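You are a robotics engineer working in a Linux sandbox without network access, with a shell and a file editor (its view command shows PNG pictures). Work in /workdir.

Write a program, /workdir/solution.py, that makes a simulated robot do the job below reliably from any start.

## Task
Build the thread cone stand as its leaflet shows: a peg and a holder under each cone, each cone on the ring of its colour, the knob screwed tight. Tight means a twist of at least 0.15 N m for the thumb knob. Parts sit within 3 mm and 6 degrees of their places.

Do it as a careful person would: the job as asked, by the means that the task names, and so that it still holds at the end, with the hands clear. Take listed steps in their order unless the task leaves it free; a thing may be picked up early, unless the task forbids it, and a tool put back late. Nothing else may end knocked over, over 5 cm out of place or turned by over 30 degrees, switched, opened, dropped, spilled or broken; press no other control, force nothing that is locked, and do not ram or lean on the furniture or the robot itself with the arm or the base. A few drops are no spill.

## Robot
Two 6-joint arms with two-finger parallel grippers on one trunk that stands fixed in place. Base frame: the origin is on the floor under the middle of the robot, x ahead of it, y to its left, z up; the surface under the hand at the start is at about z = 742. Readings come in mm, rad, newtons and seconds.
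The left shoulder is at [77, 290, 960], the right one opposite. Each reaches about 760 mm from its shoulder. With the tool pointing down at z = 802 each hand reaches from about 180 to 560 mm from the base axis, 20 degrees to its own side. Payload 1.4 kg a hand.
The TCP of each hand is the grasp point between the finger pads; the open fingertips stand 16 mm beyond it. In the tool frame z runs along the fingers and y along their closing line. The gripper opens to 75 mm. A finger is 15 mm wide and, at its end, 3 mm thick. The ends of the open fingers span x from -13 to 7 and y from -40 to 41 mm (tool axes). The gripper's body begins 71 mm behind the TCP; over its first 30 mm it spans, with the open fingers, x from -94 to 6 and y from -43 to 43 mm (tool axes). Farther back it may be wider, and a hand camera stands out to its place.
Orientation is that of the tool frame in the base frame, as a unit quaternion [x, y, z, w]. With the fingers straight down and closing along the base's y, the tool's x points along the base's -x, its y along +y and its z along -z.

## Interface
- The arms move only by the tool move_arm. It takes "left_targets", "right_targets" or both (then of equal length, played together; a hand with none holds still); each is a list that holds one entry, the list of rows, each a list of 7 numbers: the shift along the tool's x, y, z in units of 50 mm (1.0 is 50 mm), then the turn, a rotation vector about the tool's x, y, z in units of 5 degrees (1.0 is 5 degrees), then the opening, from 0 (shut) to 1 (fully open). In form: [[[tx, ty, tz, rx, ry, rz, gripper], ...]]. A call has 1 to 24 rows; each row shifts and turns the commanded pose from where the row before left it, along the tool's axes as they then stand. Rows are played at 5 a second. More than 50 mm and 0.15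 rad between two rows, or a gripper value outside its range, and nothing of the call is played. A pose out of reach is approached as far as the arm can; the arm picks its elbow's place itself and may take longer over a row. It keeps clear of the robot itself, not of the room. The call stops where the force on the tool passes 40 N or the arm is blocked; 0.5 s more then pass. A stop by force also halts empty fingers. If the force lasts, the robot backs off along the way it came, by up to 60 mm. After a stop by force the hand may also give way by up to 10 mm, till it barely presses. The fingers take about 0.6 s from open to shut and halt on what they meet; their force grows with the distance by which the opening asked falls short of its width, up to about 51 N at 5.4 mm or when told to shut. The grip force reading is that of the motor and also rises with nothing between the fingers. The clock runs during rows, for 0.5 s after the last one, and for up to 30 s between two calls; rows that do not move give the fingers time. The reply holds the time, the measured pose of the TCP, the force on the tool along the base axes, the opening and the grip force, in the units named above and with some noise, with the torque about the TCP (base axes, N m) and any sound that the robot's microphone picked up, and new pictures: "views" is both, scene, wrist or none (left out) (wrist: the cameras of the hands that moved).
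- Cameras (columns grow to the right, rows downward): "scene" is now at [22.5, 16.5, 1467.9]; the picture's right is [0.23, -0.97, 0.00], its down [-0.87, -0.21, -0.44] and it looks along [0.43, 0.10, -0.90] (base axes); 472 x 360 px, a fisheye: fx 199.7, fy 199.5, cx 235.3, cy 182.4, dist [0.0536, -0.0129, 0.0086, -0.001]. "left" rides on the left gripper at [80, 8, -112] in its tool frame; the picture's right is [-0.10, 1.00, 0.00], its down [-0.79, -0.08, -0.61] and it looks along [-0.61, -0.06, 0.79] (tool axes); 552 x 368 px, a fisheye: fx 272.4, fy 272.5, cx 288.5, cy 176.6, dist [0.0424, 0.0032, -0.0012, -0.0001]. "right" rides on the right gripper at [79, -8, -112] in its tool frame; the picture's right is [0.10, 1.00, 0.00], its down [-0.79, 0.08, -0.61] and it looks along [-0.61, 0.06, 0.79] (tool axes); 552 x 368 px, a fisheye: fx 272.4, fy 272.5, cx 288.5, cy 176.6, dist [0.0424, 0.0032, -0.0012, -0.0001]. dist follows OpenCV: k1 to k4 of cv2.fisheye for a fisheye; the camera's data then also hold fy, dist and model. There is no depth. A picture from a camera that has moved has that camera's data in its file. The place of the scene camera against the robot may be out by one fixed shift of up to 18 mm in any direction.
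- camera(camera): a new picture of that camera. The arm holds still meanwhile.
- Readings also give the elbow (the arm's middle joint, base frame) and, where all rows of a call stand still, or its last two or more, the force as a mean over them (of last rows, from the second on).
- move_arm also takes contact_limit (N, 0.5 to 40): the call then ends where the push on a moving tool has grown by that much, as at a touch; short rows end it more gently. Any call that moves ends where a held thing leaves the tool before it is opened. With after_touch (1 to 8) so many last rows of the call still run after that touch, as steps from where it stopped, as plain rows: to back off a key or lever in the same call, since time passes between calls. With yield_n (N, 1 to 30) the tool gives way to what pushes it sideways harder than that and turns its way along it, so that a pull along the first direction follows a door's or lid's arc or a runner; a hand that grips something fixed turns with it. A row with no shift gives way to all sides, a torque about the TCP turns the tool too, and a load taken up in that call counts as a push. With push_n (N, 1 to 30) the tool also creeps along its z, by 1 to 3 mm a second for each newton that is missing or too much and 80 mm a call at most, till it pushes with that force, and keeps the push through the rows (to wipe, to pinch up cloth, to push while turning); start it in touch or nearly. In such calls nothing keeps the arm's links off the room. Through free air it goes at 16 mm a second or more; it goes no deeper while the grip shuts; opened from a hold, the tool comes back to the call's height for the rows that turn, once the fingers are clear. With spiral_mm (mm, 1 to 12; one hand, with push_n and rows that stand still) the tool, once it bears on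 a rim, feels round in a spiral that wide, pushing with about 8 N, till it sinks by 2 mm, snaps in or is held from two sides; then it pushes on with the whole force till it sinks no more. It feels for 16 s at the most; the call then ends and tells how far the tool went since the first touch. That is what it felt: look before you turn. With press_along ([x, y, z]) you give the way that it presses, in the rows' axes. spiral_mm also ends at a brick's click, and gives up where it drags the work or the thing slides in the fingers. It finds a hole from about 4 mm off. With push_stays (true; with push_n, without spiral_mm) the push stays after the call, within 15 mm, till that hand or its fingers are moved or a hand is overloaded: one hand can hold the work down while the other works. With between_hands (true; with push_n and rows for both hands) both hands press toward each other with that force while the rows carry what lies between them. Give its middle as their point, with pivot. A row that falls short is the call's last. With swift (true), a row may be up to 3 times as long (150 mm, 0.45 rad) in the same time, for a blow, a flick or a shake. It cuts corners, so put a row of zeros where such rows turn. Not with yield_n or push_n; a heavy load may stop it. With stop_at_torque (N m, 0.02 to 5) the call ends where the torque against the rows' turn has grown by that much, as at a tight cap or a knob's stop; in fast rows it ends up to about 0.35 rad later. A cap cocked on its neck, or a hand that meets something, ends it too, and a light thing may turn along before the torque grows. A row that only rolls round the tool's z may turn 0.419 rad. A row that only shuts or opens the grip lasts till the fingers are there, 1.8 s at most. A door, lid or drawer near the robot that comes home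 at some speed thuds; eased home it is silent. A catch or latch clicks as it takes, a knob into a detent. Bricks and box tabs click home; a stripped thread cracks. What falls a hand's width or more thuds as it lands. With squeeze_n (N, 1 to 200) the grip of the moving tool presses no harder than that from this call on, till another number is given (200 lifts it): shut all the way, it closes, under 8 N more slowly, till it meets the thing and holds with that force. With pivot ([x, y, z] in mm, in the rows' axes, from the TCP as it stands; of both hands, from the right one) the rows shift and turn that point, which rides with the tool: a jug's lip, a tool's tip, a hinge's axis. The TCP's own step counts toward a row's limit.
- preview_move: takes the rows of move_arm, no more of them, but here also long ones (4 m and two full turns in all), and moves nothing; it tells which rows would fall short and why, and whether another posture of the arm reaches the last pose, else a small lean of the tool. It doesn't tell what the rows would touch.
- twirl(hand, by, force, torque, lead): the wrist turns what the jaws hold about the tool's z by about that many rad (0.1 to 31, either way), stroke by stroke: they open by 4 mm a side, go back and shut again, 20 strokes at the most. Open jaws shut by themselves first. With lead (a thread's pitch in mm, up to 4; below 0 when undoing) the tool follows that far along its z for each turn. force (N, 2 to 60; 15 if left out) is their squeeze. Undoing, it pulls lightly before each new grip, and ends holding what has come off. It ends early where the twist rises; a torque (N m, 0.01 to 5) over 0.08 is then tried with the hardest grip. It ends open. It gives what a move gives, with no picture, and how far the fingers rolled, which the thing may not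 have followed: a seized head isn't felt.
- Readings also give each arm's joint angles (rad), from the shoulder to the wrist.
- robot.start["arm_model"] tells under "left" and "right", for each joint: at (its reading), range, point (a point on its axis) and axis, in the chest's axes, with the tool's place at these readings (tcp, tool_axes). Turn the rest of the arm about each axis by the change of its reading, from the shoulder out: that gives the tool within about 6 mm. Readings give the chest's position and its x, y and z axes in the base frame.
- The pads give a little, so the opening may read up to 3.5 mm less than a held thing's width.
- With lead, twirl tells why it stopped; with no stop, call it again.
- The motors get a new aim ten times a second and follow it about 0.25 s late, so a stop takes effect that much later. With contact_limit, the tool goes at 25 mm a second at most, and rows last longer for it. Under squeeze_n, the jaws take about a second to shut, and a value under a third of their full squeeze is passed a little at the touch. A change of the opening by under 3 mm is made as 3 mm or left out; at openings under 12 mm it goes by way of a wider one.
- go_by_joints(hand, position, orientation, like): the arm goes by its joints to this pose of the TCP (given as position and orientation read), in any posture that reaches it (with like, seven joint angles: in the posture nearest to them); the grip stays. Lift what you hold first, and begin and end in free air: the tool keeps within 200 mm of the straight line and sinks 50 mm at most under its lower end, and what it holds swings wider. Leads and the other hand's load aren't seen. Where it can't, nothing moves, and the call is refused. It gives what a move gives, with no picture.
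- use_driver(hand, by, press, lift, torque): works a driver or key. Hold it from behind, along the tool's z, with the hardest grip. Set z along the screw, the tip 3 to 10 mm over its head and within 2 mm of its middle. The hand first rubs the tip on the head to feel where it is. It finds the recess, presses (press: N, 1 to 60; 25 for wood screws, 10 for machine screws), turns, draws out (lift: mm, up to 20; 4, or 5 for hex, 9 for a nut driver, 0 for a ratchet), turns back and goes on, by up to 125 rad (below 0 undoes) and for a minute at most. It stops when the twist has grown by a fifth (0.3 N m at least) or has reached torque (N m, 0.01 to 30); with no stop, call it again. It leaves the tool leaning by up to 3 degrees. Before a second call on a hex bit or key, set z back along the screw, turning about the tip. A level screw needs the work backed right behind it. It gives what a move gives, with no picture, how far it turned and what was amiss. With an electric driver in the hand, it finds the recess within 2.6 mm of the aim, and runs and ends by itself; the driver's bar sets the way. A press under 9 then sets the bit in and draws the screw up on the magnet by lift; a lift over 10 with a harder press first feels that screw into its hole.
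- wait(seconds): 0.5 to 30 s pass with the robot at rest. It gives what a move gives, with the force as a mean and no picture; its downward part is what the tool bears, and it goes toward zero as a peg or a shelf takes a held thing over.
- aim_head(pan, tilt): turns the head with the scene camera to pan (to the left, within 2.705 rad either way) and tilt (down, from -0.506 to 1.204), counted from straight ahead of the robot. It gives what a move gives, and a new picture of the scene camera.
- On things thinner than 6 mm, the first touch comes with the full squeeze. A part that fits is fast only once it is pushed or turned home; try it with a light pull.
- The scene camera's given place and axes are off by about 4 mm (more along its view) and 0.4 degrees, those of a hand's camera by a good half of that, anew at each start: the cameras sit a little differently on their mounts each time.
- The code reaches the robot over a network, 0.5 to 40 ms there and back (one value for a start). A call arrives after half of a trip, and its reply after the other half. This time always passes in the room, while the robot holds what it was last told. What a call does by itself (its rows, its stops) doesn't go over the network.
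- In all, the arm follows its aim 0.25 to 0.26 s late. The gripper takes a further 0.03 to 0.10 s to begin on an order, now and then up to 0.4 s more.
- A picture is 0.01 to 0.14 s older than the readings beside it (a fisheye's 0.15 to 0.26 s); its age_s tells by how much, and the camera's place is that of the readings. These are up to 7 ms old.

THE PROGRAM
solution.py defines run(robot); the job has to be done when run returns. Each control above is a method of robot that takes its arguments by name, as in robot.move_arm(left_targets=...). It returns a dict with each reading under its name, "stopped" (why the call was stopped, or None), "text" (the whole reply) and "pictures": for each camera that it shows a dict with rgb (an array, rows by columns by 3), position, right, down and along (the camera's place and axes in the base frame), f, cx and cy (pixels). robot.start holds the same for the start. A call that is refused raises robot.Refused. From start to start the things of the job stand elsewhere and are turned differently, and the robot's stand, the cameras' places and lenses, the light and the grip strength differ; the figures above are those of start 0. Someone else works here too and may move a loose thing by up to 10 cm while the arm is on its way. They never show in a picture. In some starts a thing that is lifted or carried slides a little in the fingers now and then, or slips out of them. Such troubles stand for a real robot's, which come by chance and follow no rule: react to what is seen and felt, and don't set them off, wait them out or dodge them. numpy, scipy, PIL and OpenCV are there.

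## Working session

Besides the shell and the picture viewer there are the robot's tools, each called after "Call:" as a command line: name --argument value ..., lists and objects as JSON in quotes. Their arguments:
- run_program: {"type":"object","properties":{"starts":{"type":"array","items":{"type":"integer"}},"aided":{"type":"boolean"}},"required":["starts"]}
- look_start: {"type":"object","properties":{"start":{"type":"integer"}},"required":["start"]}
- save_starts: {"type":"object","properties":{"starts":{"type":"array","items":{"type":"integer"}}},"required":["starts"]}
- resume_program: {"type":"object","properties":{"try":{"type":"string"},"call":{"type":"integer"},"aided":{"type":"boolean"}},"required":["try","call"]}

Start 0 reads:
clock: 0.0
left_position: [314.1, 118.2, 966.5]
left_orientation: [0.0, 1.0, -0.002, 0.005]
left_ft_force: [0.7, 1.1, 0.6]
left_torque: [0.01, 0.0, 0.01]
left_finger_gap: 74.9
left_grip_force: 0.1
left_joint angles: [0.55, 0.286, 0.0, 1.548, 1.297, 1.574, 0.55]
left_elbow: [139.9, 250.9, 1212.9]
right_position: [309.4, -125.7, 1005.4]
right_orientation: [0.0, 1.0, 0.004, 0.002]
right_ft_force: [0.9, 0.1, -0.3]
right_torque: [-0.01, 0.0, -0.03]
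right_finger_gap: 74.9
right_grip_force: 0.2
right_joint angles: [0.532, 0.265, 0.0, 1.422, 1.447, 1.564, 0.532]
right_elbow: [137.1, -255.1, 1215.1]
chest position: [-0.1, 0.0, 959.8]
chest axes: [[1.0, 0.0, 0.0], [0.0, 1.0, 0.0], [0.0, 0.0, 1.0]]
head pan, tilt: [0.236, 1.115]
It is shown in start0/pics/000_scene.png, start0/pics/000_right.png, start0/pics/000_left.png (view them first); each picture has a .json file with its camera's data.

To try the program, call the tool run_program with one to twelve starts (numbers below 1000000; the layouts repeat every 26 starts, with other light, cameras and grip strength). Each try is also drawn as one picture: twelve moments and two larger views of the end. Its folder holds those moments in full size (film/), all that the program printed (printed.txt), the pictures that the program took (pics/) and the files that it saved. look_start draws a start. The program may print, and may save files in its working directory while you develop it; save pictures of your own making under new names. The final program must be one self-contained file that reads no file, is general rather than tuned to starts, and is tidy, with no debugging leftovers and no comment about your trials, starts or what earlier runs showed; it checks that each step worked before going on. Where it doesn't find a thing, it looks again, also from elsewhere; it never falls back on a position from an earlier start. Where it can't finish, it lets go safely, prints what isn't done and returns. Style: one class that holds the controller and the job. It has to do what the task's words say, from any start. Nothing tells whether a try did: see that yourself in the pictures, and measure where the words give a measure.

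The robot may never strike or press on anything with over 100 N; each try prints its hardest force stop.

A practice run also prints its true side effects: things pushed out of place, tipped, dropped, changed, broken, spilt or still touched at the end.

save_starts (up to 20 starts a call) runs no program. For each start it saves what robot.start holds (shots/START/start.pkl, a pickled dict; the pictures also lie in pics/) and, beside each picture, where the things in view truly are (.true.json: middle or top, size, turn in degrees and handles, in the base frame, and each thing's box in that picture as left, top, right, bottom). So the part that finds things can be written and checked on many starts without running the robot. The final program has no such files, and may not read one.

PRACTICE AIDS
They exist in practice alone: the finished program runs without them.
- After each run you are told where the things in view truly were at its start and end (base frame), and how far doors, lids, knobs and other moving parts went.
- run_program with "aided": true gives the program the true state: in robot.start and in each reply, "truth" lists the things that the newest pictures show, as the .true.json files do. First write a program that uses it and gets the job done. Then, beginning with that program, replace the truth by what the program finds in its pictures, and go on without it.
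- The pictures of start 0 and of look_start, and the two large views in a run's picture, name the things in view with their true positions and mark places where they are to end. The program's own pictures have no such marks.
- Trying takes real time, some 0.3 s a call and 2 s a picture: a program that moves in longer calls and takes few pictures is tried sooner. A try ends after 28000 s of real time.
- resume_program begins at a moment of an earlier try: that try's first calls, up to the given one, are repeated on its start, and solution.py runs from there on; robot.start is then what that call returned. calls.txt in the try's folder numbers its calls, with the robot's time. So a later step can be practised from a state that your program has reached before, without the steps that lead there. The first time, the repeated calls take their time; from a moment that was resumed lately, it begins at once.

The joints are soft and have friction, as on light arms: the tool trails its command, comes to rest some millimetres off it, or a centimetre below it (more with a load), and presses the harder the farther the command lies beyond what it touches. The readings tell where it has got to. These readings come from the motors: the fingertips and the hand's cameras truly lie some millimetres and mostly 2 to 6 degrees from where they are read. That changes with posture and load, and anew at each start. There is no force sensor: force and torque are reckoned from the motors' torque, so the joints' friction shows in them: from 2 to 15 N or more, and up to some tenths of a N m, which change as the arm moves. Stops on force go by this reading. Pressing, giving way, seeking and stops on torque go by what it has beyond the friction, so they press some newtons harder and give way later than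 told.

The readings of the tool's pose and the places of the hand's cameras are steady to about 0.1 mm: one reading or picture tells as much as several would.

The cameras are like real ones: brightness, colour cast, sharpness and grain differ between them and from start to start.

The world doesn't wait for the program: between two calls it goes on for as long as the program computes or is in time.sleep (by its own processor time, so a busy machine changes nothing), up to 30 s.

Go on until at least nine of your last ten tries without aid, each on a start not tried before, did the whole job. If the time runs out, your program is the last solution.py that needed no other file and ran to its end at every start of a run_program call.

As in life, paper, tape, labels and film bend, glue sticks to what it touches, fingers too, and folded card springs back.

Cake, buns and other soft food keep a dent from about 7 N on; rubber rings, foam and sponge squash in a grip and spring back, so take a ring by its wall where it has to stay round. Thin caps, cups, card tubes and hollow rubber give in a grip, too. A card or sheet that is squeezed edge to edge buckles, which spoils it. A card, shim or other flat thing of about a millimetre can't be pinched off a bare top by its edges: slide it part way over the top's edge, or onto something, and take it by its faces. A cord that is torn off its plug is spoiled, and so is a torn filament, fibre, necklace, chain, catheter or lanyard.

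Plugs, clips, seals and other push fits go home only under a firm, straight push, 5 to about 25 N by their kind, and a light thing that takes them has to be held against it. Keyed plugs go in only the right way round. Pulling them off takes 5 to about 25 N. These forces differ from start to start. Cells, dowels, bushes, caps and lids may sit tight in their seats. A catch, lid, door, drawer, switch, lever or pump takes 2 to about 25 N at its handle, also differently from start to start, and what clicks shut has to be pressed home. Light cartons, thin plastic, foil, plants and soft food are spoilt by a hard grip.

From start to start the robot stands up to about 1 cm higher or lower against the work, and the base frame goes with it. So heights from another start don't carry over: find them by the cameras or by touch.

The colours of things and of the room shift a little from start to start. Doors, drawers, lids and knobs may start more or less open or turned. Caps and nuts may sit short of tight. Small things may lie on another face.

```bash
cd /workdir; ls -laR . | head -50; cat start0/pics/*.json; nproc; free -g; python3 -c "import cv2, scipy, numpy; print(cv2.__version__, scipy.__version__, numpy.__version__)"; pip list 2>/dev/null
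```

```text
.:
total 16
drwxr-xr-x  4 agent agent 4096 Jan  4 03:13 .
drwxr-xr-x 22 root  root  4096 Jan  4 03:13 ..
drwxr-xr-x  2 agent agent 4096 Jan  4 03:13 pics
drwxr-xr-x  3 agent agent 4096 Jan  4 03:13 start0

./pics:
total 8
drwxr-xr-x 2 agent agent 4096 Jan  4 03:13 .
drwxr-xr-x 4 agent agent 4096 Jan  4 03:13 ..

./start0:
total 12
drwxr-xr-x 3 agent agent 4096 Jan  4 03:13 .
drwxr-xr-x 4 agent agent 4096 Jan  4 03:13 ..
drwxr-xr-x 2 agent agent 4096 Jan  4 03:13 pics

./start0/pics:
total 788
drwxr-xr-x 2 agent agent   4096 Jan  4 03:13 .
drwxr-xr-x 3 agent agent   4096 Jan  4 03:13 ..
-rw-r--r-- 1 agent agent    274 Jan  1  1970 000_left.json
-rw-r--r-- 1 agent agent 258068 Jan  1  1970 000_left.png
-rw-r--r-- 1 agent agent    274 Jan  1  1970 000_right.json
-rw-r--r-- 1 agent agent 304364 Jan  1  1970 000_right.png
-rw-r--r-- 1 agent agent    270 Jan  1  1970 000_scene.json
-rw-r--r-- 1 agent agent 214025 Jan  1  1970 000_scene.png
{"position": [232.7, 125.4, 1077.1], "right": [0.0991, 0.995, -0.0028], "down": [0.7796, -0.0759, 0.6216], "along": [0.6183, -0.0639, -0.7833], "f": 272.4, "cx": 288.5, "cy": 176.6, "fy": 272.5, "dist": [0.0424, 0.0032, -0.0012, -0.0001], "model": "fisheye", "age_s": 0.221}{"position": [230.6, -135.6, 1117.2], "right": [-0.0967, 0.9953, 0.0084], "down": [0.7851, 0.0711, 0.6153], "along": [0.6118, 0.0661, -0.7882], "f": 272.4, "cx": 288.5, "cy": 176.6, "fy": 272.5, "dist": [0.0424, 0.0032, -0.0012, -0.0001], "model": "fisheye", "age_s": 0.199}{"position": [22.5, 16.5, 1467.9], "right": [0.2333, -0.9724, 0.0], "down": [-0.8734, -0.2096, -0.4396], "along": [0.4274, 0.1026, -0.8982], "f": 199.7, "cx": 235.3, "cy": 182.4, "fy": 199.5, "dist": [0.0536, -0.0129, 0.0086, -0.001], "model": "fisheye", "age_s": 0.213}2
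               total        used        free      shared  buff/cache   available
Mem:               3           0           3           0           0           3
Swap:              0           0           0
4.12.0 1.16.1 2.3.5
```

View /workdir/start0/pics/000_scene.png

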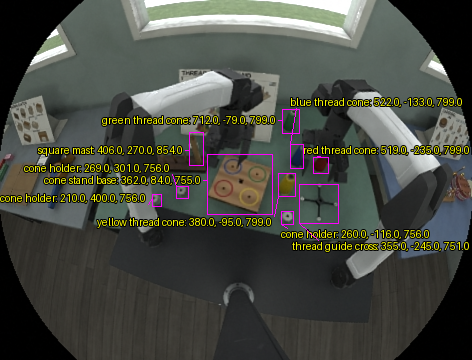

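View /workdir/start0/pics/000_right.png

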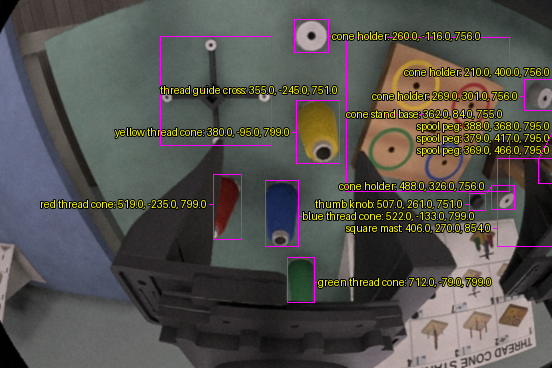

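View /workdir/start0/pics/000_left.png

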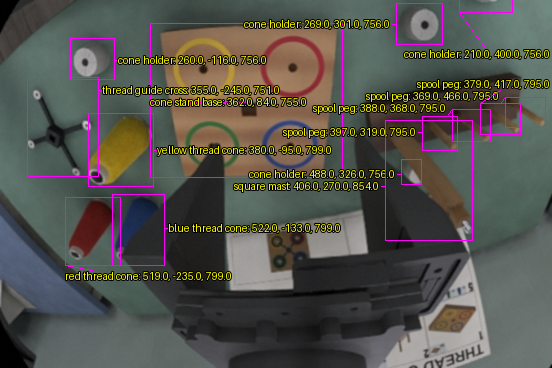

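Call:
save_starts --starts '[0,1,2,3,4,5,6,7,8,9,10,11,12]'

```text
shots/0: start.pkl, pics/000_scene.true.json, pics/000_right.true.json, pics/000_left.true.json
shots/1: start.pkl, pics/000_scene.true.json, pics/000_right.true.json, pics/000_left.true.json
shots/2: start.pkl, pics/000_scene.true.json, pics/000_right.true.json, pics/000_left.true.json
shots/3: start.pkl, pics/000_scene.true.json, pics/000_right.true.json, pics/000_left.true.json
shots/4: start.pkl, pics/000_scene.true.json, pics/000_right.true.json, pics/000_left.true.json
shots/5: start.pkl, pics/000_scene.true.json, pics/000_right.true.json, pics/000_left.true.json
shots/6: start.pkl, pics/000_scene.true.json, pics/000_right.true.json, pics/000_left.true.json
shots/7: start.pkl, pics/000_scene.true.json, pics/000_right.true.json, pics/000_left.true.json
shots/8: start.pkl, pics/000_scene.true.json, pics/000_right.true.json, pics/000_left.true.json
shots/9: start.pkl, pics/000_scene.true.json, pics/000_right.true.json, pics/000_left.true.json
shots/10: start.pkl, pics/000_scene.true.json, pics/000_right.true.json, pics/000_left.true.json
shots/11: start.pkl, pics/000_scene.true.json, pics/000_right.true.json, pics/000_left.true.json
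shots/12: start.pkl, pics/000_scene.true.json, pics/000_right.true.json, pics/000_left.true.json
```

Call:
look_start --start 1

```text
clock: 0.0
left_position: [309.6, 372.6, 960.8]
left_orientation: [-0.001, 1.0, 0.006, -0.003]
left_ft_force: [0.2, -0.3, 0.4]
left_torque: [0.02, 0.01, -0.01]
left_finger_gap: 74.9
left_grip_force: 0.0
left_joint angles: [-0.234, 0.12, 0.0, 1.775, 1.248, 1.585, -0.234]
left_elbow: [110.1, 311.8, 1222.0]
right_position: [251.7, -304.5, 962.7]
right_orientation: [0.002, 1.0, 0.003, 0.0]
right_ft_force: [-0.7, -0.5, 0.6]
right_torque: [0.01, 0.01, 0.04]
right_finger_gap: 74.9
right_grip_force: 0.1
right_joint angles: [-0.024, -0.136, 0.0, 2.021, 1.257, 1.566, -0.019]
right_elbow: [43.8, -299.9, 1222.1]
chest position: [-0.1, 0.0, 960.0]
chest axes: [[1.0, 0.0, 0.0], [0.0, 1.0, 0.0], [0.0, 0.0, 1.0]]
head pan, tilt: [-0.335, 0.887]
pictures: runs/002_start1/pics/000_scene.png, runs/002_start1/pics/000_right.png, runs/002_start1/pics/000_left.png
```

```bash
cd /workdir; ls shots/0 shots/0/pics; for c in scene left right; do echo; python3 -c "
import json
d=json.load(open('shots/0/pics/000_$c.true.json'))
print(type(d))
for x in (d if isinstance(d,list) else d.items()): print(x)
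"; done; python3 -c "
import pickle
d=pickle.load(open('shots/0/start.pkl','rb'))
for k,v in d.items():
    if k!='pictures': print(k, repr(v))
for k,v in d['pictures'].items(): print(k, {a:(b if a!='rgb' else b.shape) for a,b in v.items()})
"
```

```text
shots/0:
pics
start.pkl

shots/0/pics:
000_left.json
000_left.png
000_left.true.json
000_right.json
000_right.png
000_right.true.json
000_scene.json
000_scene.png
000_scene.true.json

<class 'dict'>
('time_s', 0.0)
('things', [{'name': 'cone stand base', 'centre': [362.0, 84.0, 755.0], 'size': [200.0, 200.0, 26.0], 'yaw': -97.0, 'tilt': 0, 'foot_top_z': [742.0, 768.0], 'box': [207, 154, 272, 214]}, {'name': 'spool peg', 'centre': [369.0, 466.0, 795.0], 'size': [10.0, 10.0, 95.0], 'yaw': -80.0, 'tilt': 0, 'foot_top_z': [748.0, 843.0]}, {'name': 'cone holder', 'centre': [269.0, 301.0, 756.0], 'size': [43.0, 43.0, 28.0], 'yaw': -167.0, 'tilt': 0, 'foot_top_z': [742.0, 770.0], 'box': [176, 186, 188, 198]}, {'name': 'red thread cone', 'centre': [519.0, -235.0, 799.0], 'size': [58.0, 58.0, 114.0], 'yaw': 61.0, 'tilt': 0, 'foot_top_z': [742.0, 856.0], 'box': [313, 157, 328, 173]}, {'name': 'spool peg', 'centre': [379.0, 417.0, 795.0], 'size': [10.0, 10.0, 95.0], 'yaw': -80.0, 'tilt': 0, 'foot_top_z': [748.0, 843.0]}, {'name': 'cone holder', 'centre': [210.0, 400.0, 756.0], 'size': [43.0, 43.0, 28.0], 'yaw': 34.0, 'tilt': 0, 'foot_top_z': [742.0, 770.0], 'box': [152, 194, 161, 206]}, {'name': 'yellow thread cone', 'centre': [380.0, -95.0, 799.0], 'size': [58.0, 58.0, 114.0], 'yaw': -81.0, 'tilt': 0, 'foot_top_z': [742.0, 856.0], 'box': [278, 173, 295, 196]}, {'name': 'spool peg', 'centre': [388.0, 368.0, 795.0], 'size': [10.0, 10.0, 95.0], 'yaw': -80.0, 'tilt': 0, 'foot_top_z': [748.0, 843.0]}, {'name': 'cone holder', 'centre':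 [260.0, -116.0, 756.0], 'size': [43.0, 43.0, 28.0], 'yaw': -171.0, 'tilt': 0, 'foot_top_z': [742.0, 770.0], 'box': [281, 211, 293, 224]}, {'name': 'green thread cone', 'centre': [712.0, -79.0, 799.0], 'size': [58.0, 58.0, 114.0], 'yaw': -104.0, 'tilt': 0, 'foot_top_z': [742.0, 856.0], 'box': [282, 109, 299, 133]}, {'name': 'spool peg', 'centre': [397.0, 319.0, 795.0], 'size': [10.0, 10.0, 95.0], 'yaw': -80.0, 'tilt': 0, 'foot_top_z': [748.0, 843.0]}, {'name': 'cone holder', 'centre': [488.0, 326.0, 756.0], 'size': [43.0, 43.0, 28.0], 'yaw': 90.0, 'tilt': 0, 'foot_top_z': [742.0, 770.0]}, {'name': 'blue thread cone', 'centre': [522.0, -133.0, 799.0], 'size': [58.0, 58.0, 114.0], 'yaw': -25.0, 'tilt': 0, 'foot_top_z': [742.0, 856.0], 'box': [290, 144, 303, 168]}, {'name': 'square mast', 'centre': [406.0, 270.0, 854.0], 'size': [18.0, 18.0, 212.0], 'yaw': -80.0, 'tilt': 0, 'foot_top_z': [748.0, 960.0], 'box': [189, 132, 203, 165]}, {'name': 'thread guide cross', 'centre': [355.0, -245.0, 751.0], 'size': [118.0, 118.0, 18.0], 'yaw': -42.0, 'tilt': 0, 'foot_top_z': [742.0, 760.0], 'box': [299, 184, 338, 223]}, {'name': 'thumb knob', 'centre': [507.0, 261.0, 751.0], 'size': [30.0, 30.0, 19.0], 'yaw': -138.0, 'tilt': 0, 'foot_top_z': [742.0, 761.0]}])

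<class 'dict'>
('time_s', 0.0)
('things', [{'name': 'cone stand base', 'centre': [362.0, 84.0, 755.0], 'size': [200.0, 200.0, 26.0], 'yaw': -97.0, 'tilt': 0, 'foot_top_z': [742.0, 768.0], 'box': [150, 23, 342, 177]}, {'name': 'spool peg', 'centre': [369.0, 466.0, 795.0], 'size': [10.0, 10.0, 95.0], 'yaw': -80.0, 'tilt': 0, 'foot_top_z': [748.0, 843.0], 'box': [505, 97, 545, 127]}, {'name': 'cone holder', 'centre': [269.0, 301.0, 756.0], 'size': [43.0, 43.0, 28.0], 'yaw': -167.0, 'tilt': 0, 'foot_top_z': [742.0, 770.0], 'box': [396, 3, 442, 44]}, {'name': 'red thread cone', 'centre': [519.0, -235.0, 799.0], 'size': [58.0, 58.0, 114.0], 'yaw': 61.0, 'tilt': 0, 'foot_top_z': [742.0, 856.0], 'box': [65, 197, 120, 265]}, {'name': 'spool peg', 'centre': [379.0, 417.0, 795.0], 'size': [10.0, 10.0, 95.0], 'yaw': -80.0, 'tilt': 0, 'foot_top_z': [748.0, 843.0], 'box': [480, 103, 520, 134]}, {'name': 'cone holder', 'centre': [210.0, 400.0, 756.0], 'size': [43.0, 43.0, 28.0], 'yaw': 34.0, 'tilt': 0, 'foot_top_z': [742.0, 770.0], 'box': [459, -38, 512, 12]}, {'name': 'yellow thread cone', 'centre': [380.0, -95.0, 799.0], 'size': [58.0, 58.0, 114.0], 'yaw': -81.0, 'tilt': 0, 'foot_top_z': [742.0, 856.0], 'box': [88, 113, 153, 186]}, {'name': 'spool peg', 'centre': [388.0, 368.0, 795.0], 'size': [10.0, 10.0, 95.0], 'yaw': -80.0, 'tilt': 0, 'foot_top_z': [748.0, 843.0], 'box': [452, 109, 490, 141]}, {'name': 'cone holder', 'centre': [260.0, -116.0, 756.0], 'size': [43.0, 43.0, 28.0], 'yaw': -171.0, 'tilt': 0, 'foot_top_z': [742.0, 770.0], 'box': [70, 38, 114, 79]}, {'name': 'green thread cone', 'centre': [712.0, -79.0, 799.0], 'size': [58.0, 58.0, 114.0], 'yaw': -104.0, 'tilt': 0, 'foot_top_z': [742.0, 856.0]}, {'name': 'spool peg', 'centre': [397.0, 319.0, 795.0], 'size': [10.0, 10.0,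 95.0], 'yaw': -80.0, 'tilt': 0, 'foot_top_z': [748.0, 843.0], 'box': [422, 116, 457, 150]}, {'name': 'cone holder', 'centre': [488.0, 326.0, 756.0], 'size': [43.0, 43.0, 28.0], 'yaw': 90.0, 'tilt': 0, 'foot_top_z': [742.0, 770.0], 'box': [401, 159, 421, 184]}, {'name': 'blue thread cone', 'centre': [522.0, -133.0, 799.0], 'size': [58.0, 58.0, 114.0], 'yaw': -25.0, 'tilt': 0, 'foot_top_z': [742.0, 856.0], 'box': [112, 194, 164, 265]}, {'name': 'square mast', 'centre': [406.0, 270.0, 854.0], 'size': [18.0, 18.0, 212.0], 'yaw': -80.0, 'tilt': 0, 'foot_top_z': [748.0, 960.0], 'box': [385, 120, 472, 240]}, {'name': 'thread guide cross', 'centre': [355.0, -245.0, 751.0], 'size': [118.0, 118.0, 18.0], 'yaw': -42.0, 'tilt': 0, 'foot_top_z': [742.0, 760.0], 'box': [27, 77, 98, 176]}, {'name': 'thumb knob', 'centre': [507.0, 261.0, 751.0], 'size': [30.0, 30.0, 19.0], 'yaw': -138.0, 'tilt': 0, 'foot_top_z': [742.0, 761.0]}])

<class 'dict'>
('time_s', 0.0)
('things', [{'name': 'cone stand base', 'centre': [362.0, 84.0, 755.0], 'size': [200.0, 200.0, 26.0], 'yaw': -97.0, 'tilt': 0, 'foot_top_z': [742.0, 768.0], 'box': [346, 37, 509, 191]}, {'name': 'spool peg', 'centre': [369.0, 466.0, 795.0], 'size': [10.0, 10.0, 95.0], 'yaw': -80.0, 'tilt': 0, 'foot_top_z': [748.0, 843.0], 'box': [567, 155, 594, 178]}, {'name': 'cone holder', 'centre': [269.0, 301.0, 756.0], 'size': [43.0, 43.0, 28.0], 'yaw': -167.0, 'tilt': 0, 'foot_top_z': [742.0, 770.0], 'box': [524, 79, 554, 110]}, {'name': 'red thread cone', 'centre': [519.0, -235.0, 799.0], 'size': [58.0, 58.0, 114.0], 'yaw': 61.0, 'tilt': 0, 'foot_top_z': [742.0, 856.0], 'box': [213, 174, 241, 239]}, {'name': 'spool peg', 'centre': [379.0, 417.0, 795.0], 'size': [10.0, 10.0, 95.0], 'yaw': -80.0, 'tilt': 0, 'foot_top_z': [748.0, 843.0], 'box':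 [553, 157, 570, 172]}, {'name': 'cone holder', 'centre': [210.0, 400.0, 756.0], 'size': [43.0, 43.0, 28.0], 'yaw': 34.0, 'tilt': 0, 'foot_top_z': [742.0, 770.0], 'box': [562, 62, 591, 94]}, {'name': 'yellow thread cone', 'centre': [380.0, -95.0, 799.0], 'size': [58.0, 58.0, 114.0], 'yaw': -81.0, 'tilt': 0, 'foot_top_z': [742.0, 856.0], 'box': [296, 100, 339, 163]}, {'name': 'spool peg', 'centre': [388.0, 368.0, 795.0], 'size': [10.0, 10.0, 95.0], 'yaw': -80.0, 'tilt': 0, 'foot_top_z': [748.0, 843.0], 'box': [538, 158, 567, 183]}, {'name': 'cone holder', 'centre': [260.0, -116.0, 756.0], 'size': [43.0, 43.0, 28.0], 'yaw': -171.0, 'tilt': 0, 'foot_top_z': [742.0, 770.0], 'box': [294, 19, 328, 52]}, {'name': 'green thread cone', 'centre': [712.0, -79.0, 799.0], 'size': [58.0, 58.0, 114.0], 'yaw': -104.0, 'tilt': 0, 'foot_top_z': [742.0, 856.0], 'box': [287, 257, 314, 302]}, {'name': 'spool peg', 'centre': [397.0, 319.0, 795.0], 'size': [10.0, 10.0, 95.0], 'yaw': -80.0, 'tilt': 0, 'foot_top_z': [748.0, 843.0]}, {'name': 'cone holder', 'centre': [488.0, 326.0, 756.0], 'size': [43.0, 43.0, 28.0], 'yaw': 90.0, 'tilt': 0, 'foot_top_z': [742.0, 770.0], 'box': [491, 185, 514, 209]}, {'name': 'blue thread cone', 'centre': [522.0, -133.0, 799.0], 'size': [58.0, 58.0, 114.0], 'yaw': -25.0, 'tilt': 0, 'foot_top_z': [742.0, 856.0], 'box': [265, 180, 298, 246]}, {'name': 'square mast', 'centre': [406.0, 270.0, 854.0], 'size': [18.0, 18.0, 212.0], 'yaw': -80.0, 'tilt': 0, 'foot_top_z': [748.0, 960.0], 'box': [497, 158, 576, 246]}, {'name': 'thread guide cross', 'centre': [355.0, -245.0, 751.0], 'size': [118.0, 118.0, 18.0], 'yaw': -42.0, 'tilt': 0, 'foot_top_z': [742.0, 760.0], 'box': [160, 36, 271, 145]}, {'name': 'thumb knob', 'centre': [507.0, 261.0, 751.0], 'size': [30.0, 30.0, 19.0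], 'yaw': -138.0, 'tilt': 0, 'foot_top_z': [742.0, 761.0], 'box': [469, 193, 485, 210]}])
stopped None
text 'clock: 0.0\nleft_position: [314.1, 118.2, 966.5]\nleft_orientation: [0.0, 1.0, -0.002, 0.005]\nleft_ft_force: [0.7, 1.1, 0.6]\nleft_torque: [0.01, 0.0, 0.01]\nleft_finger_gap: 74.9\nleft_grip_force: 0.1\nleft_joint angles: [0.55, 0.286, 0.0, 1.548, 1.297, 1.574, 0.55]\nleft_elbow: [139.9, 250.9, 1212.9]\nright_position: [309.4, -125.7, 1005.4]\nright_orientation: [0.0, 1.0, 0.004, 0.002]\nright_ft_force: [0.9, 0.1, -0.3]\nright_torque: [-0.01, 0.0, -0.03]\nright_finger_gap: 74.9\nright_grip_force: 0.2\nright_joint angles: [0.532, 0.265, 0.0, 1.422, 1.447, 1.564, 0.532]\nright_elbow: [137.1, -255.1, 1215.1]\nchest position: [-0.1, 0.0, 959.8]\nchest axes: [[1.0, 0.0, 0.0], [0.0, 1.0, 0.0], [0.0, 0.0, 1.0]]\nhead pan, tilt: [0.236, 1.115]'
clock 0.0
left_position [314.1, 118.2, 966.5]
left_orientation [0.0, 1.0, -0.002, 0.005]
left_ft_force [0.7, 1.1, 0.6]
left_torque [0.01, 0.0, 0.01]
left_finger_gap 74.9
left_grip_force 0.1
left_joint angles [0.55, 0.286, 0.0, 1.548, 1.297, 1.574, 0.55]
left_elbow [139.9, 250.9, 1212.9]
right_position [309.4, -125.7, 1005.4]
right_orientation [0.0, 1.0, 0.004, 0.002]
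right_ft_force [0.9, 0.1, -0.3]
right_torque [-0.01, 0.0, -0.03]
right_finger_gap 74.9
right_grip_force 0.2
right_joint angles [0.532, 0.265, 0.0, 1.422, 1.447, 1.564, 0.532]
right_elbow [137.1, -255.1, 1215.1]
chest position [-0.1, 0.0, 959.8]
chest axes [[1.0, 0.0, 0.0], [0.0, 1.0, 0.0], [0.0, 0.0, 1.0]]
head pan, tilt [0.236, 1.115]
arm_model {'left': {'at': [0.54978, 0.28554, 0.0, 1.54863, 1.29608, 1.57359, 0.5496], 'range': [[-2.58309, 3.01942], [-1.53589, 2.05949], [0.0, 0.0], [0.03491, 3.05433], [-1.53589, 1.53589], [0.03491, 3.10669], [-2.05949, 2.05949]], 'point': [[60.0, 300.0, -40.9], [77.0, 289.5, 0.0], [77.0, 289.5, 0.0], [140.4, 250.7, 253.3], [355.5, 118.9, 247.5], [389.9, 97.9, 173.9], [356.6, 118.4, 138.2]], 'axis': [[0.0, 0.0, -1.0], [0.5224, 0.8527, 0.0], [0.0, 0.0, 0.0], [0.5224, 0.8527, 0.0], [0.5224, 0.8527, 0.0], [0.8526, -0.5224, 0.0115], [-0.0113, 0.0036, 0.9999]], 'slides': [False, False, False, False, False, False, False], 'tcp': [314.1, 117.9, 6.7], 'tool_axes': [[-0.9999, 0.0, -0.0113], [0.0001, 1.0, -0.0036], [0.0113, -0.0036, -0.9999]]}, 'right': {'at': [0.5325, 0.26546, 0.0, 1.42175, 1.44723, 1.56451, 0.53215], 'range': [[-2.58309, 3.01942], [-1.53589, 2.05949], [0.0, 0.0], [0.03491, 3.05433], [-1.53589, 1.53589], [0.03491, 3.10669], [-2.05949, 2.05949]], 'point': [[60.0, -300.0, -40.9], [77.2, -289.8, 0.0], [77.2, -289.8, 0.0], [136.9, -254.7, 254.8], [352.5, -127.6, 285.9], [387.0, -107.3, 212.2], [353.1, -127.0, 176.6]], 'axis': [[0.0, 0.0, 1.0], [-0.5077, 0.8615, 0.0], [0.0, 0.0, 0.0], [-0.5077, 0.8615, 0.0], [-0.5077, 0.8615, 0.0], [-0.8615, -0.5077, -0.0071], [0.003, 0.009, -1.0]], 'slides': [False, False, False, False, False, False, False], 'tcp': [309.5, -125.8, 45.5], 'tool_axes': [[-1.0, -0.0004, -0.003], [-0.0005, 1.0, 0.009], [0.003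, 0.009, -1.0]]}}
scene {'position': array([  22.5,   16.5, 1467.9]), 'right': array([ 0.2333, -0.9724,  0.    ]), 'down': array([-0.8734, -0.2096, -0.4396]), 'along': array([ 0.4274,  0.1026, -0.8982]), 'f': 199.7, 'cx': 235.3, 'cy': 182.4, 'fy': 199.5, 'dist': array([ 0.0536, -0.0129,  0.0086, -0.001 ]), 'model': 'fisheye', 'age_s': 0.213, 'rgb': (360, 472, 3)}
right {'position': array([ 230.6, -135.6, 1117.2]), 'right': array([-0.0967,  0.9953,  0.0084]), 'down': array([0.7851, 0.0711, 0.6153]), 'along': array([ 0.6118,  0.0661, -0.7882]), 'f': 272.4, 'cx': 288.5, 'cy': 176.6, 'fy': 272.5, 'dist': array([ 0.0424,  0.0032, -0.0012, -0.0001]), 'model': 'fisheye', 'age_s': 0.199, 'rgb': (368, 552, 3)}
left {'position': array([ 232.7,  125.4, 1077.1]), 'right': array([ 0.0991,  0.995 , -0.0028]), 'down': array([ 0.7796, -0.0759,  0.6216]), 'along': array([ 0.6183, -0.0639, -0.7833]), 'f': 272.4, 'cx': 288.5, 'cy': 176.6, 'fy': 272.5, 'dist': array([ 0.0424,  0.0032, -0.0012, -0.0001]), 'model': 'fisheye', 'age_s': 0.221, 'rgb': (368, 552, 3)}
```

View /workdir/runs/002_start1/pics/000_scene.png

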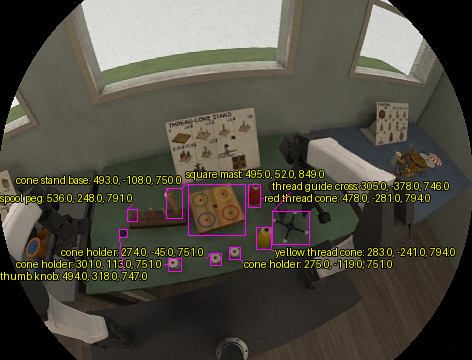

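Call:
save_starts --starts '[13,14,15,16,17,18,19,20,21,22,23,24,25]'

```text
shots/13: start.pkl, pics/000_scene.true.json, pics/000_right.true.json, pics/000_left.true.json
shots/14: start.pkl, pics/000_scene.true.json, pics/000_right.true.json, pics/000_left.true.json
shots/15: start.pkl, pics/000_scene.true.json, pics/000_right.true.json, pics/000_left.true.json
shots/16: start.pkl, pics/000_scene.true.json, pics/000_right.true.json, pics/000_left.true.json
shots/17: start.pkl, pics/000_scene.true.json, pics/000_right.true.json, pics/000_left.true.json
shots/18: start.pkl, pics/000_scene.true.json, pics/000_right.true.json, pics/000_left.true.json
shots/19: start.pkl, pics/000_scene.true.json, pics/000_right.true.json, pics/000_left.true.json
shots/20: start.pkl, pics/000_scene.true.json, pics/000_right.true.json, pics/000_left.true.json
shots/21: start.pkl, pics/000_scene.true.json, pics/000_right.true.json, pics/000_left.true.json
shots/22: start.pkl, pics/000_scene.true.json, pics/000_right.true.json, pics/000_left.true.json
shots/23: start.pkl, pics/000_scene.true.json, pics/000_right.true.json, pics/000_left.true.json
shots/24: start.pkl, pics/000_scene.true.json, pics/000_right.true.json, pics/000_left.true.json
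shots/25: start.pkl, pics/000_scene.true.json, pics/000_right.true.json, pics/000_left.true.json
```

```bash
cd /workdir; mkdir -p dev; cat > dev/lay.py <<'E'
import json,pickle,numpy as np
def things(s):
    out={}
    for c in ('scene','left','right'):
        for t in json.load(open(f'/workdir/shots/{s}/pics/000_{c}.true.json'))['things']:
            out[(t['name'],tuple(t['centre']))]=t
    return list(out.values())
if __name__=='__main__':
  for s in range(26):
    d=pickle.load(open(f'/workdir/shots/{s}/start.pkl','rb'))
    T=things(s)
    print('---',s,len(T),'L',d['left_position'],'R',d['right_position'],d['head pan, tilt'])
    short={'cone stand base':'base','spool peg':'peg','cone holder':'hold','square mast':'mast','thread guide cross':'cross','thumb knob':'knob'}
    o=[]
    for t in sorted(T,key=lambda t:t['name']):
        n=short.get(t['name'],t['name'].split()[0])
        c=t['centre']
        o.append(f"{n}({c[0]:.0f},{c[1]:.0f}"+(f",z{t['foot_top_z'][0]:.0f},y{t['yaw']:.0f}" if n in('base','mast','cross') else '')+(f",T{t['tilt']}" if t['tilt'] else '')+")")
    print(' '.join(o))
E
python3 dev/lay.py
```

```text
--- 0 16 L [314.1, 118.2, 966.5] R [309.4, -125.7, 1005.4] [0.236, 1.115]
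blue(522,-133) hold(269,301) hold(210,400) hold(260,-116) hold(488,326) base(362,84,z742,y-97) green(712,-79) red(519,-235) peg(369,466) peg(379,417) peg(388,368) peg(397,319) mast(406,270,z748,y-80) cross(355,-245,z742,y-42) knob(507,261) yellow(380,-95)
--- 1 16 L [309.6, 372.6, 960.8] R [251.7, -304.5, 962.7] [-0.335, 0.887]
blue(376,-504) hold(301,113) hold(274,-45) hold(275,-119) hold(623,80) base(493,-108,z737,y0) green(489,-406) red(478,-281) peg(536,248) peg(526,199) peg(515,150) peg(505,101) mast(495,52,z743,y-102) cross(305,-378,z737,y-180) knob(494,318) yellow(283,-241)
--- 2 16 L [289.3, 415.7, 956.0] R [275.4, -187.7, 1020.9] [0.222, 1.201]
blue(448,-347) hold(300,184) hold(309,2) hold(377,121) hold(650,278) base(511,-31,z732,y-179) green(305,-135) red(561,-337) peg(528,335) peg(529,285) peg(530,235) peg(531,185) mast(532,135,z738,y-89) cross(321,-353,z732,y-163) knob(389,376) yellow(505,-196)
--- 3 16 L [315.7, 347.4, 957.9] R [273.0, -284.4, 1021.3] [-0.37, 1.178]
blue(237,-203) hold(516,198) hold(322,41) hold(316,-215) hold(346,-57) base(473,-258,z733,y-102) green(443,-441) red(543,-440) peg(528,88) peg(503,44) peg(478,1) peg(453,-42) mast(428,-86,z739,y-120) cross(260,-507,z733,y-19) knob(603,48) yellow(240,-308)
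--- 4 16 L [296.2, 404.9, 984.2] R [322.5, -266.3, 984.1] [-0.18, 0.899]
blue(614,-187) hold(273,8) hold(306,270) hold(561,437) hold(350,144) base(431,-35,z738,y-83) green(370,-379) red(592,-293) peg(406,361) peg(412,312) peg(418,262) peg(424,212) mast(430,163,z744,y-83) cross(361,-247,z738,y81) knob(538,221) yellow(495,-231)
--- 5 16 L [313.2, 356.7, 955.1] R [269.1, -351.7, 1011.7] [-0.262, 1.201]
blue(254,-264) hold(635,-1) hold(422,119) hold(463,236) hold(638,95) base(429,-140,z731,y166) green(392,-543) red(530,-328) peg(592,228) peg(580,179) peg(569,130) peg(557,81) mast(546,33,z737,y-103) cross(397,-333,z731,y154) knob(358,171) yellow(570,-239)
--- 6 16 L [314.2, 354.7, 986.9] R [261.4, -294.5, 968.1] [0.154, 1.201]
blue(527,-309) hold(573,369) hold(335,185) hold(612,138) hold(662,258) base(418,-70,z743,y160) green(411,-368) red(351,-485) peg(533,296) peg(526,246) peg(520,196) peg(513,147) mast(506,97,z749,y-98) cross(299,-297,z743,y8) knob(430,184) yellow(520,-457)
--- 7 16 L [307.9, 373.5, 967.4] R [330.5, -350.4, 998.9] [0.211, 0.836]
blue(556,-147) hold(556,20) hold(483,187) hold(215,298) hold(498,298) base(357,-13,z745,y-78) green(335,-373) red(442,-281) peg(358,346) peg(369,297) peg(379,248) peg(390,199) mast(401,151,z751,y-78) cross(297,-218,z745,y101) knob(189,41) yellow(538,-369)
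--- 8 16 L [303.1, 387.3, 955.8] R [316.9, -237.4, 991.3] [-0.108, 0.981]
blue(646,-355) hold(577,-82) hold(354,287) hold(588,-188) hold(229,-96) base(389,-79,z732,y-90) green(411,-309) red(528,-456) peg(604,298) peg(591,250) peg(579,202) peg(567,153) mast(554,105,z738,y-104) cross(277,-309,z732,y-20) knob(367,383) yellow(573,-269)
--- 9 16 L [315.1, 353.9, 965.6] R [241.2, -344.1, 967.6] [-0.293, 0.684]
blue(600,-185) hold(433,182) hold(440,280) hold(432,21) hold(532,338) base(401,-171,z742,y-16) green(522,-451) red(384,-531) peg(645,143) peg(624,97) peg(604,52) peg(583,6) mast(563,-39,z748,y-114) cross(274,-429,z742,y-175) knob(392,117) yellow(549,-293)
--- 10 16 L [293.6, 414.7, 987.4] R [353.7, -238.2, 965.6] [0.353, 1.201]
blue(567,-194) hold(257,163) hold(399,144) hold(281,-72) hold(561,453) base(466,-17,z740,y-169) green(270,-163) red(462,-278) peg(507,349) peg(510,299) peg(513,249) peg(516,199) mast(518,149,z746,y-87) cross(323,-297,z740,y16) knob(639,277) yellow(476,-368)
--- 11 16 L [295.5, 407.3, 983.5] R [365.1, -234.2, 963.3] [0.291, 0.855]
blue(516,-307) hold(199,-25) hold(378,456) hold(508,-90) hold(253,391) base(361,4,z740,y-100) green(326,-207) red(414,-310) peg(479,349) peg(477,299) peg(475,249) peg(473,199) mast(470,149,z746,y-93) cross(205,-199,z740,y-7) knob(388,278) yellow(419,-182)
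--- 12 16 L [276.3, 188.1, 1016.4] R [311.6, -120.1, 974.0] [0.162, 0.735]
blue(604,-41) hold(291,157) hold(369,249) hold(261,486) hold(493,576) base(501,111,z749,y-78) green(323,20) red(660,-137) peg(441,465) peg(456,417) peg(471,370) peg(487,322) mast(502,275,z755,y-72) cross(388,-140,z749,y51) knob(291,299) yellow(512,-46)
--- 13 16 L [254.7, 472.6, 973.9] R [261.6, -76.3, 1020.2] [0.206, 1.016]
blue(616,-68) hold(298,300) hold(396,234) hold(557,266) hold(254,459) base(379,25,z749,y-167) green(537,-127) red(555,104) peg(458,524) peg(466,475) peg(474,425) peg(482,376) mast(490,327,z755,y-81) cross(380,-184,z749,y-164) knob(349,372) yellow(696,-178)
--- 14 16 L [314.7, 347.6, 956.6] R [312.4, -386.8, 961.0] [-0.312, 1.047]
blue(583,-333) hold(616,16) hold(386,276) hold(432,160) hold(483,-232) base(335,-109,z735,y-5) green(466,-508) red(420,-330) peg(541,122) peg(532,73) peg(524,23) peg(515,-26) mast(507,-75,z741,y-100) cross(260,-352,z735,y16) knob(330,213) yellow(375,-445)
--- 15 16 L [298.0, 150.1, 977.6] R [252.3, -99.7, 1012.0] [0.429, 0.791]
blue(569,-225) hold(316,235) hold(321,161) hold(271,453) base(503,52,z732,y-176) green(586,-113) peg(449,308) red(300,-56) peg(427,408) peg(438,359) peg(449,310) peg(459,261) mast(470,212,z738,y-78) cross(397,-215,z732,y-135) knob(318,351) yellow(285,52)
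--- 16 16 L [267.7, 457.9, 955.3] R [348.0, -186.8, 955.9] [0.038, 1.091]
blue(589,-85) hold(293,22) hold(428,223) hold(258,333) hold(312,250) base(447,59,z732,y-82) green(704,-228) red(581,-252) peg(486,421) peg(493,372) peg(499,322) peg(505,273) mast(512,223,z738,y-83) cross(447,-297,z732,y-164) knob(560,436) yellow(312,-103)
--- 17 16 L [271.8, 453.4, 960.2] R [255.4, -96.8, 1014.1] [-0.333, 1.201]
blue(273,-47) hold(334,297) hold(438,319) hold(609,8) hold(371,199) base(451,32,z737,y168) green(571,-169) red(429,-287) peg(642,389) peg(617,346) peg(592,302) peg(568,259) mast(543,215,z743,y-120) cross(296,-216,z737,y81) knob(429,443) yellow(438,-169)
--- 18 16 L [266.0, 460.2, 971.8] R [302.3, -140.4, 973.3] [0.29, 0.782]
blue(694,-265) hold(306,-109) hold(390,213) hold(314,313) hold(387,385) base(447,30,z748,y9) green(452,-348) red(633,87) peg(527,393) peg(527,343) peg(527,293) peg(527,243) mast(527,193,z754,y-90) cross(370,-243,z748,y-87) knob(428,473) yellow(628,-83)
--- 19 16 L [286.5, 422.9, 971.9] R [308.2, -246.3, 974.7] [-0.038, 1.201]
blue(528,-350) hold(409,165) hold(318,30) hold(686,347) hold(552,402) base(465,-47,z749,y82) green(555,-222) red(429,-221) peg(548,300) peg(545,250) peg(541,200) peg(538,151) mast(534,101,z755,y-94) cross(352,-349,z749,y51) knob(634,260) yellow(625,-56)
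--- 20 16 L [282.5, 432.0, 964.1] R [333.8, -208.1, 965.3] [0.456, 1.201]
blue(491,-272) hold(243,-18) hold(272,379) hold(360,381) hold(275,226) base(415,27,z741,y-92) green(592,43) red(393,-285) peg(502,379) peg(517,331) peg(531,283) peg(546,235) mast(560,187,z747,y-73) cross(283,-192,z741,y-96) knob(364,183) yellow(412,-171)
--- 21 16 L [276.6, 446.5, 955.1] R [305.6, -135.0, 957.4] [-0.112, 1.009]
blue(553,-218) hold(539,204) hold(536,320) hold(246,25) hold(351,159) base(453,-26,z732,y-91) green(699,-207) red(440,-355) peg(457,359) peg(457,309) peg(458,259) peg(458,209) mast(458,159,z738,y-90) cross(263,-215,z732,y174) knob(357,419) yellow(249,123)
--- 22 16 L [286.6, 423.6, 957.2] R [333.3, -211.6, 958.5] [0.403, 0.981]
blue(536,-154) hold(560,216) hold(236,23) hold(550,120) hold(317,312) base(388,68,z734,y-87) green(367,-133) red(486,-328) peg(463,448) peg(456,398) peg(449,349) peg(442,299) mast(435,250,z740,y-98) cross(373,-321,z734,y96) knob(223,136) yellow(278,-142)
--- 23 16 L [313.9, 353.9, 962.4] R [320.3, -423.8, 965.0] [-0.042, 0.925]
blue(240,-392) hold(389,60) hold(402,167) hold(304,27) hold(564,243) base(426,-155,z740,y77) green(328,-493) red(458,-538) peg(652,153) peg(634,106) peg(616,60) peg(598,13) mast(580,-34,z746,y-111) cross(429,-357,z740,y-173) knob(638,311) yellow(595,-171)
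--- 24 16 L [291.3, 412.9, 971.2] R [315.9, -235.7, 1004.8] [0.258, 0.829]
blue(217,-207) hold(349,196) hold(376,464) hold(399,386) hold(390,310) base(328,-39,z748,y81) green(362,-223) red(446,-251) peg(541,341) peg(545,291) peg(548,242) peg(552,192) mast(556,142,z754,y-86) cross(225,-344,z748,y-27) knob(248,288) yellow(513,-95)
--- 25 16 L [326.4, 223.6, 956.4] R [265.1, -72.1, 1005.0] [0.328, 0.784]
blue(629,114) hold(599,425) hold(242,399) hold(298,284) hold(300,465) base(457,115,z732,y-80) green(299,34) red(709,-243) peg(469,518) peg(469,468) peg(468,418) peg(467,368) mast(467,318,z738,y-91) cross(492,-113,z732,y-82) knob(385,257) yellow(620,-34)
```

```bash
cd /workdir; cat > dev/mont.py <<'E'
import sys,cv2,numpy as np
# usage: mont.py out scale cols files...
out=sys.argv[1]; sc=float(sys.argv[2]); cols=int(sys.argv[3]); fs=sys.argv[4:]
ims=[]
for f in fs:
    crop=None
    if ':' in f:
        f,c=f.split(':'); crop=[int(v) for v in c.split(',')]
    im=cv2.imread(f)
    if crop: im=im[crop[1]:crop[3],crop[0]:crop[2]]
    im=cv2.resize(im,None,fx=sc,fy=sc,interpolation=cv2.INTER_CUBIC if sc>=1 else cv2.INTER_AREA)
    cv2.putText(im,f.split('/')[-1][:-4],(3,12),0,0.4,(0,255,255),1)
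    ims.append(im)
h=max(i.shape[0] for i in ims); w=max(i.shape[1] for i in ims)
rows=(len(ims)+cols-1)//cols
M=np.zeros((rows*h,cols*w,3),np.uint8)
for k,i in enumerate(ims):
    M[k//cols*h:k//cols*h+i.shape[0],k%cols*w:k%cols*w+i.shape[1]]=i
cv2.imwrite(out,M)
E
mkdir -p v; python3 dev/mont.py v/a.png 3.5 2 shots/1/pics/000_scene.png:100,90,330,290 shots/9/pics/000_scene.png:100,130,330,330;  python3 dev/mont.py v/b.png 1.5 2 shots/0/pics/000_left.png shots/0/pics/000_right.png shots/1/pics/000_left.png shots/1/pics/000_right.png
```

```text
(no output)
```

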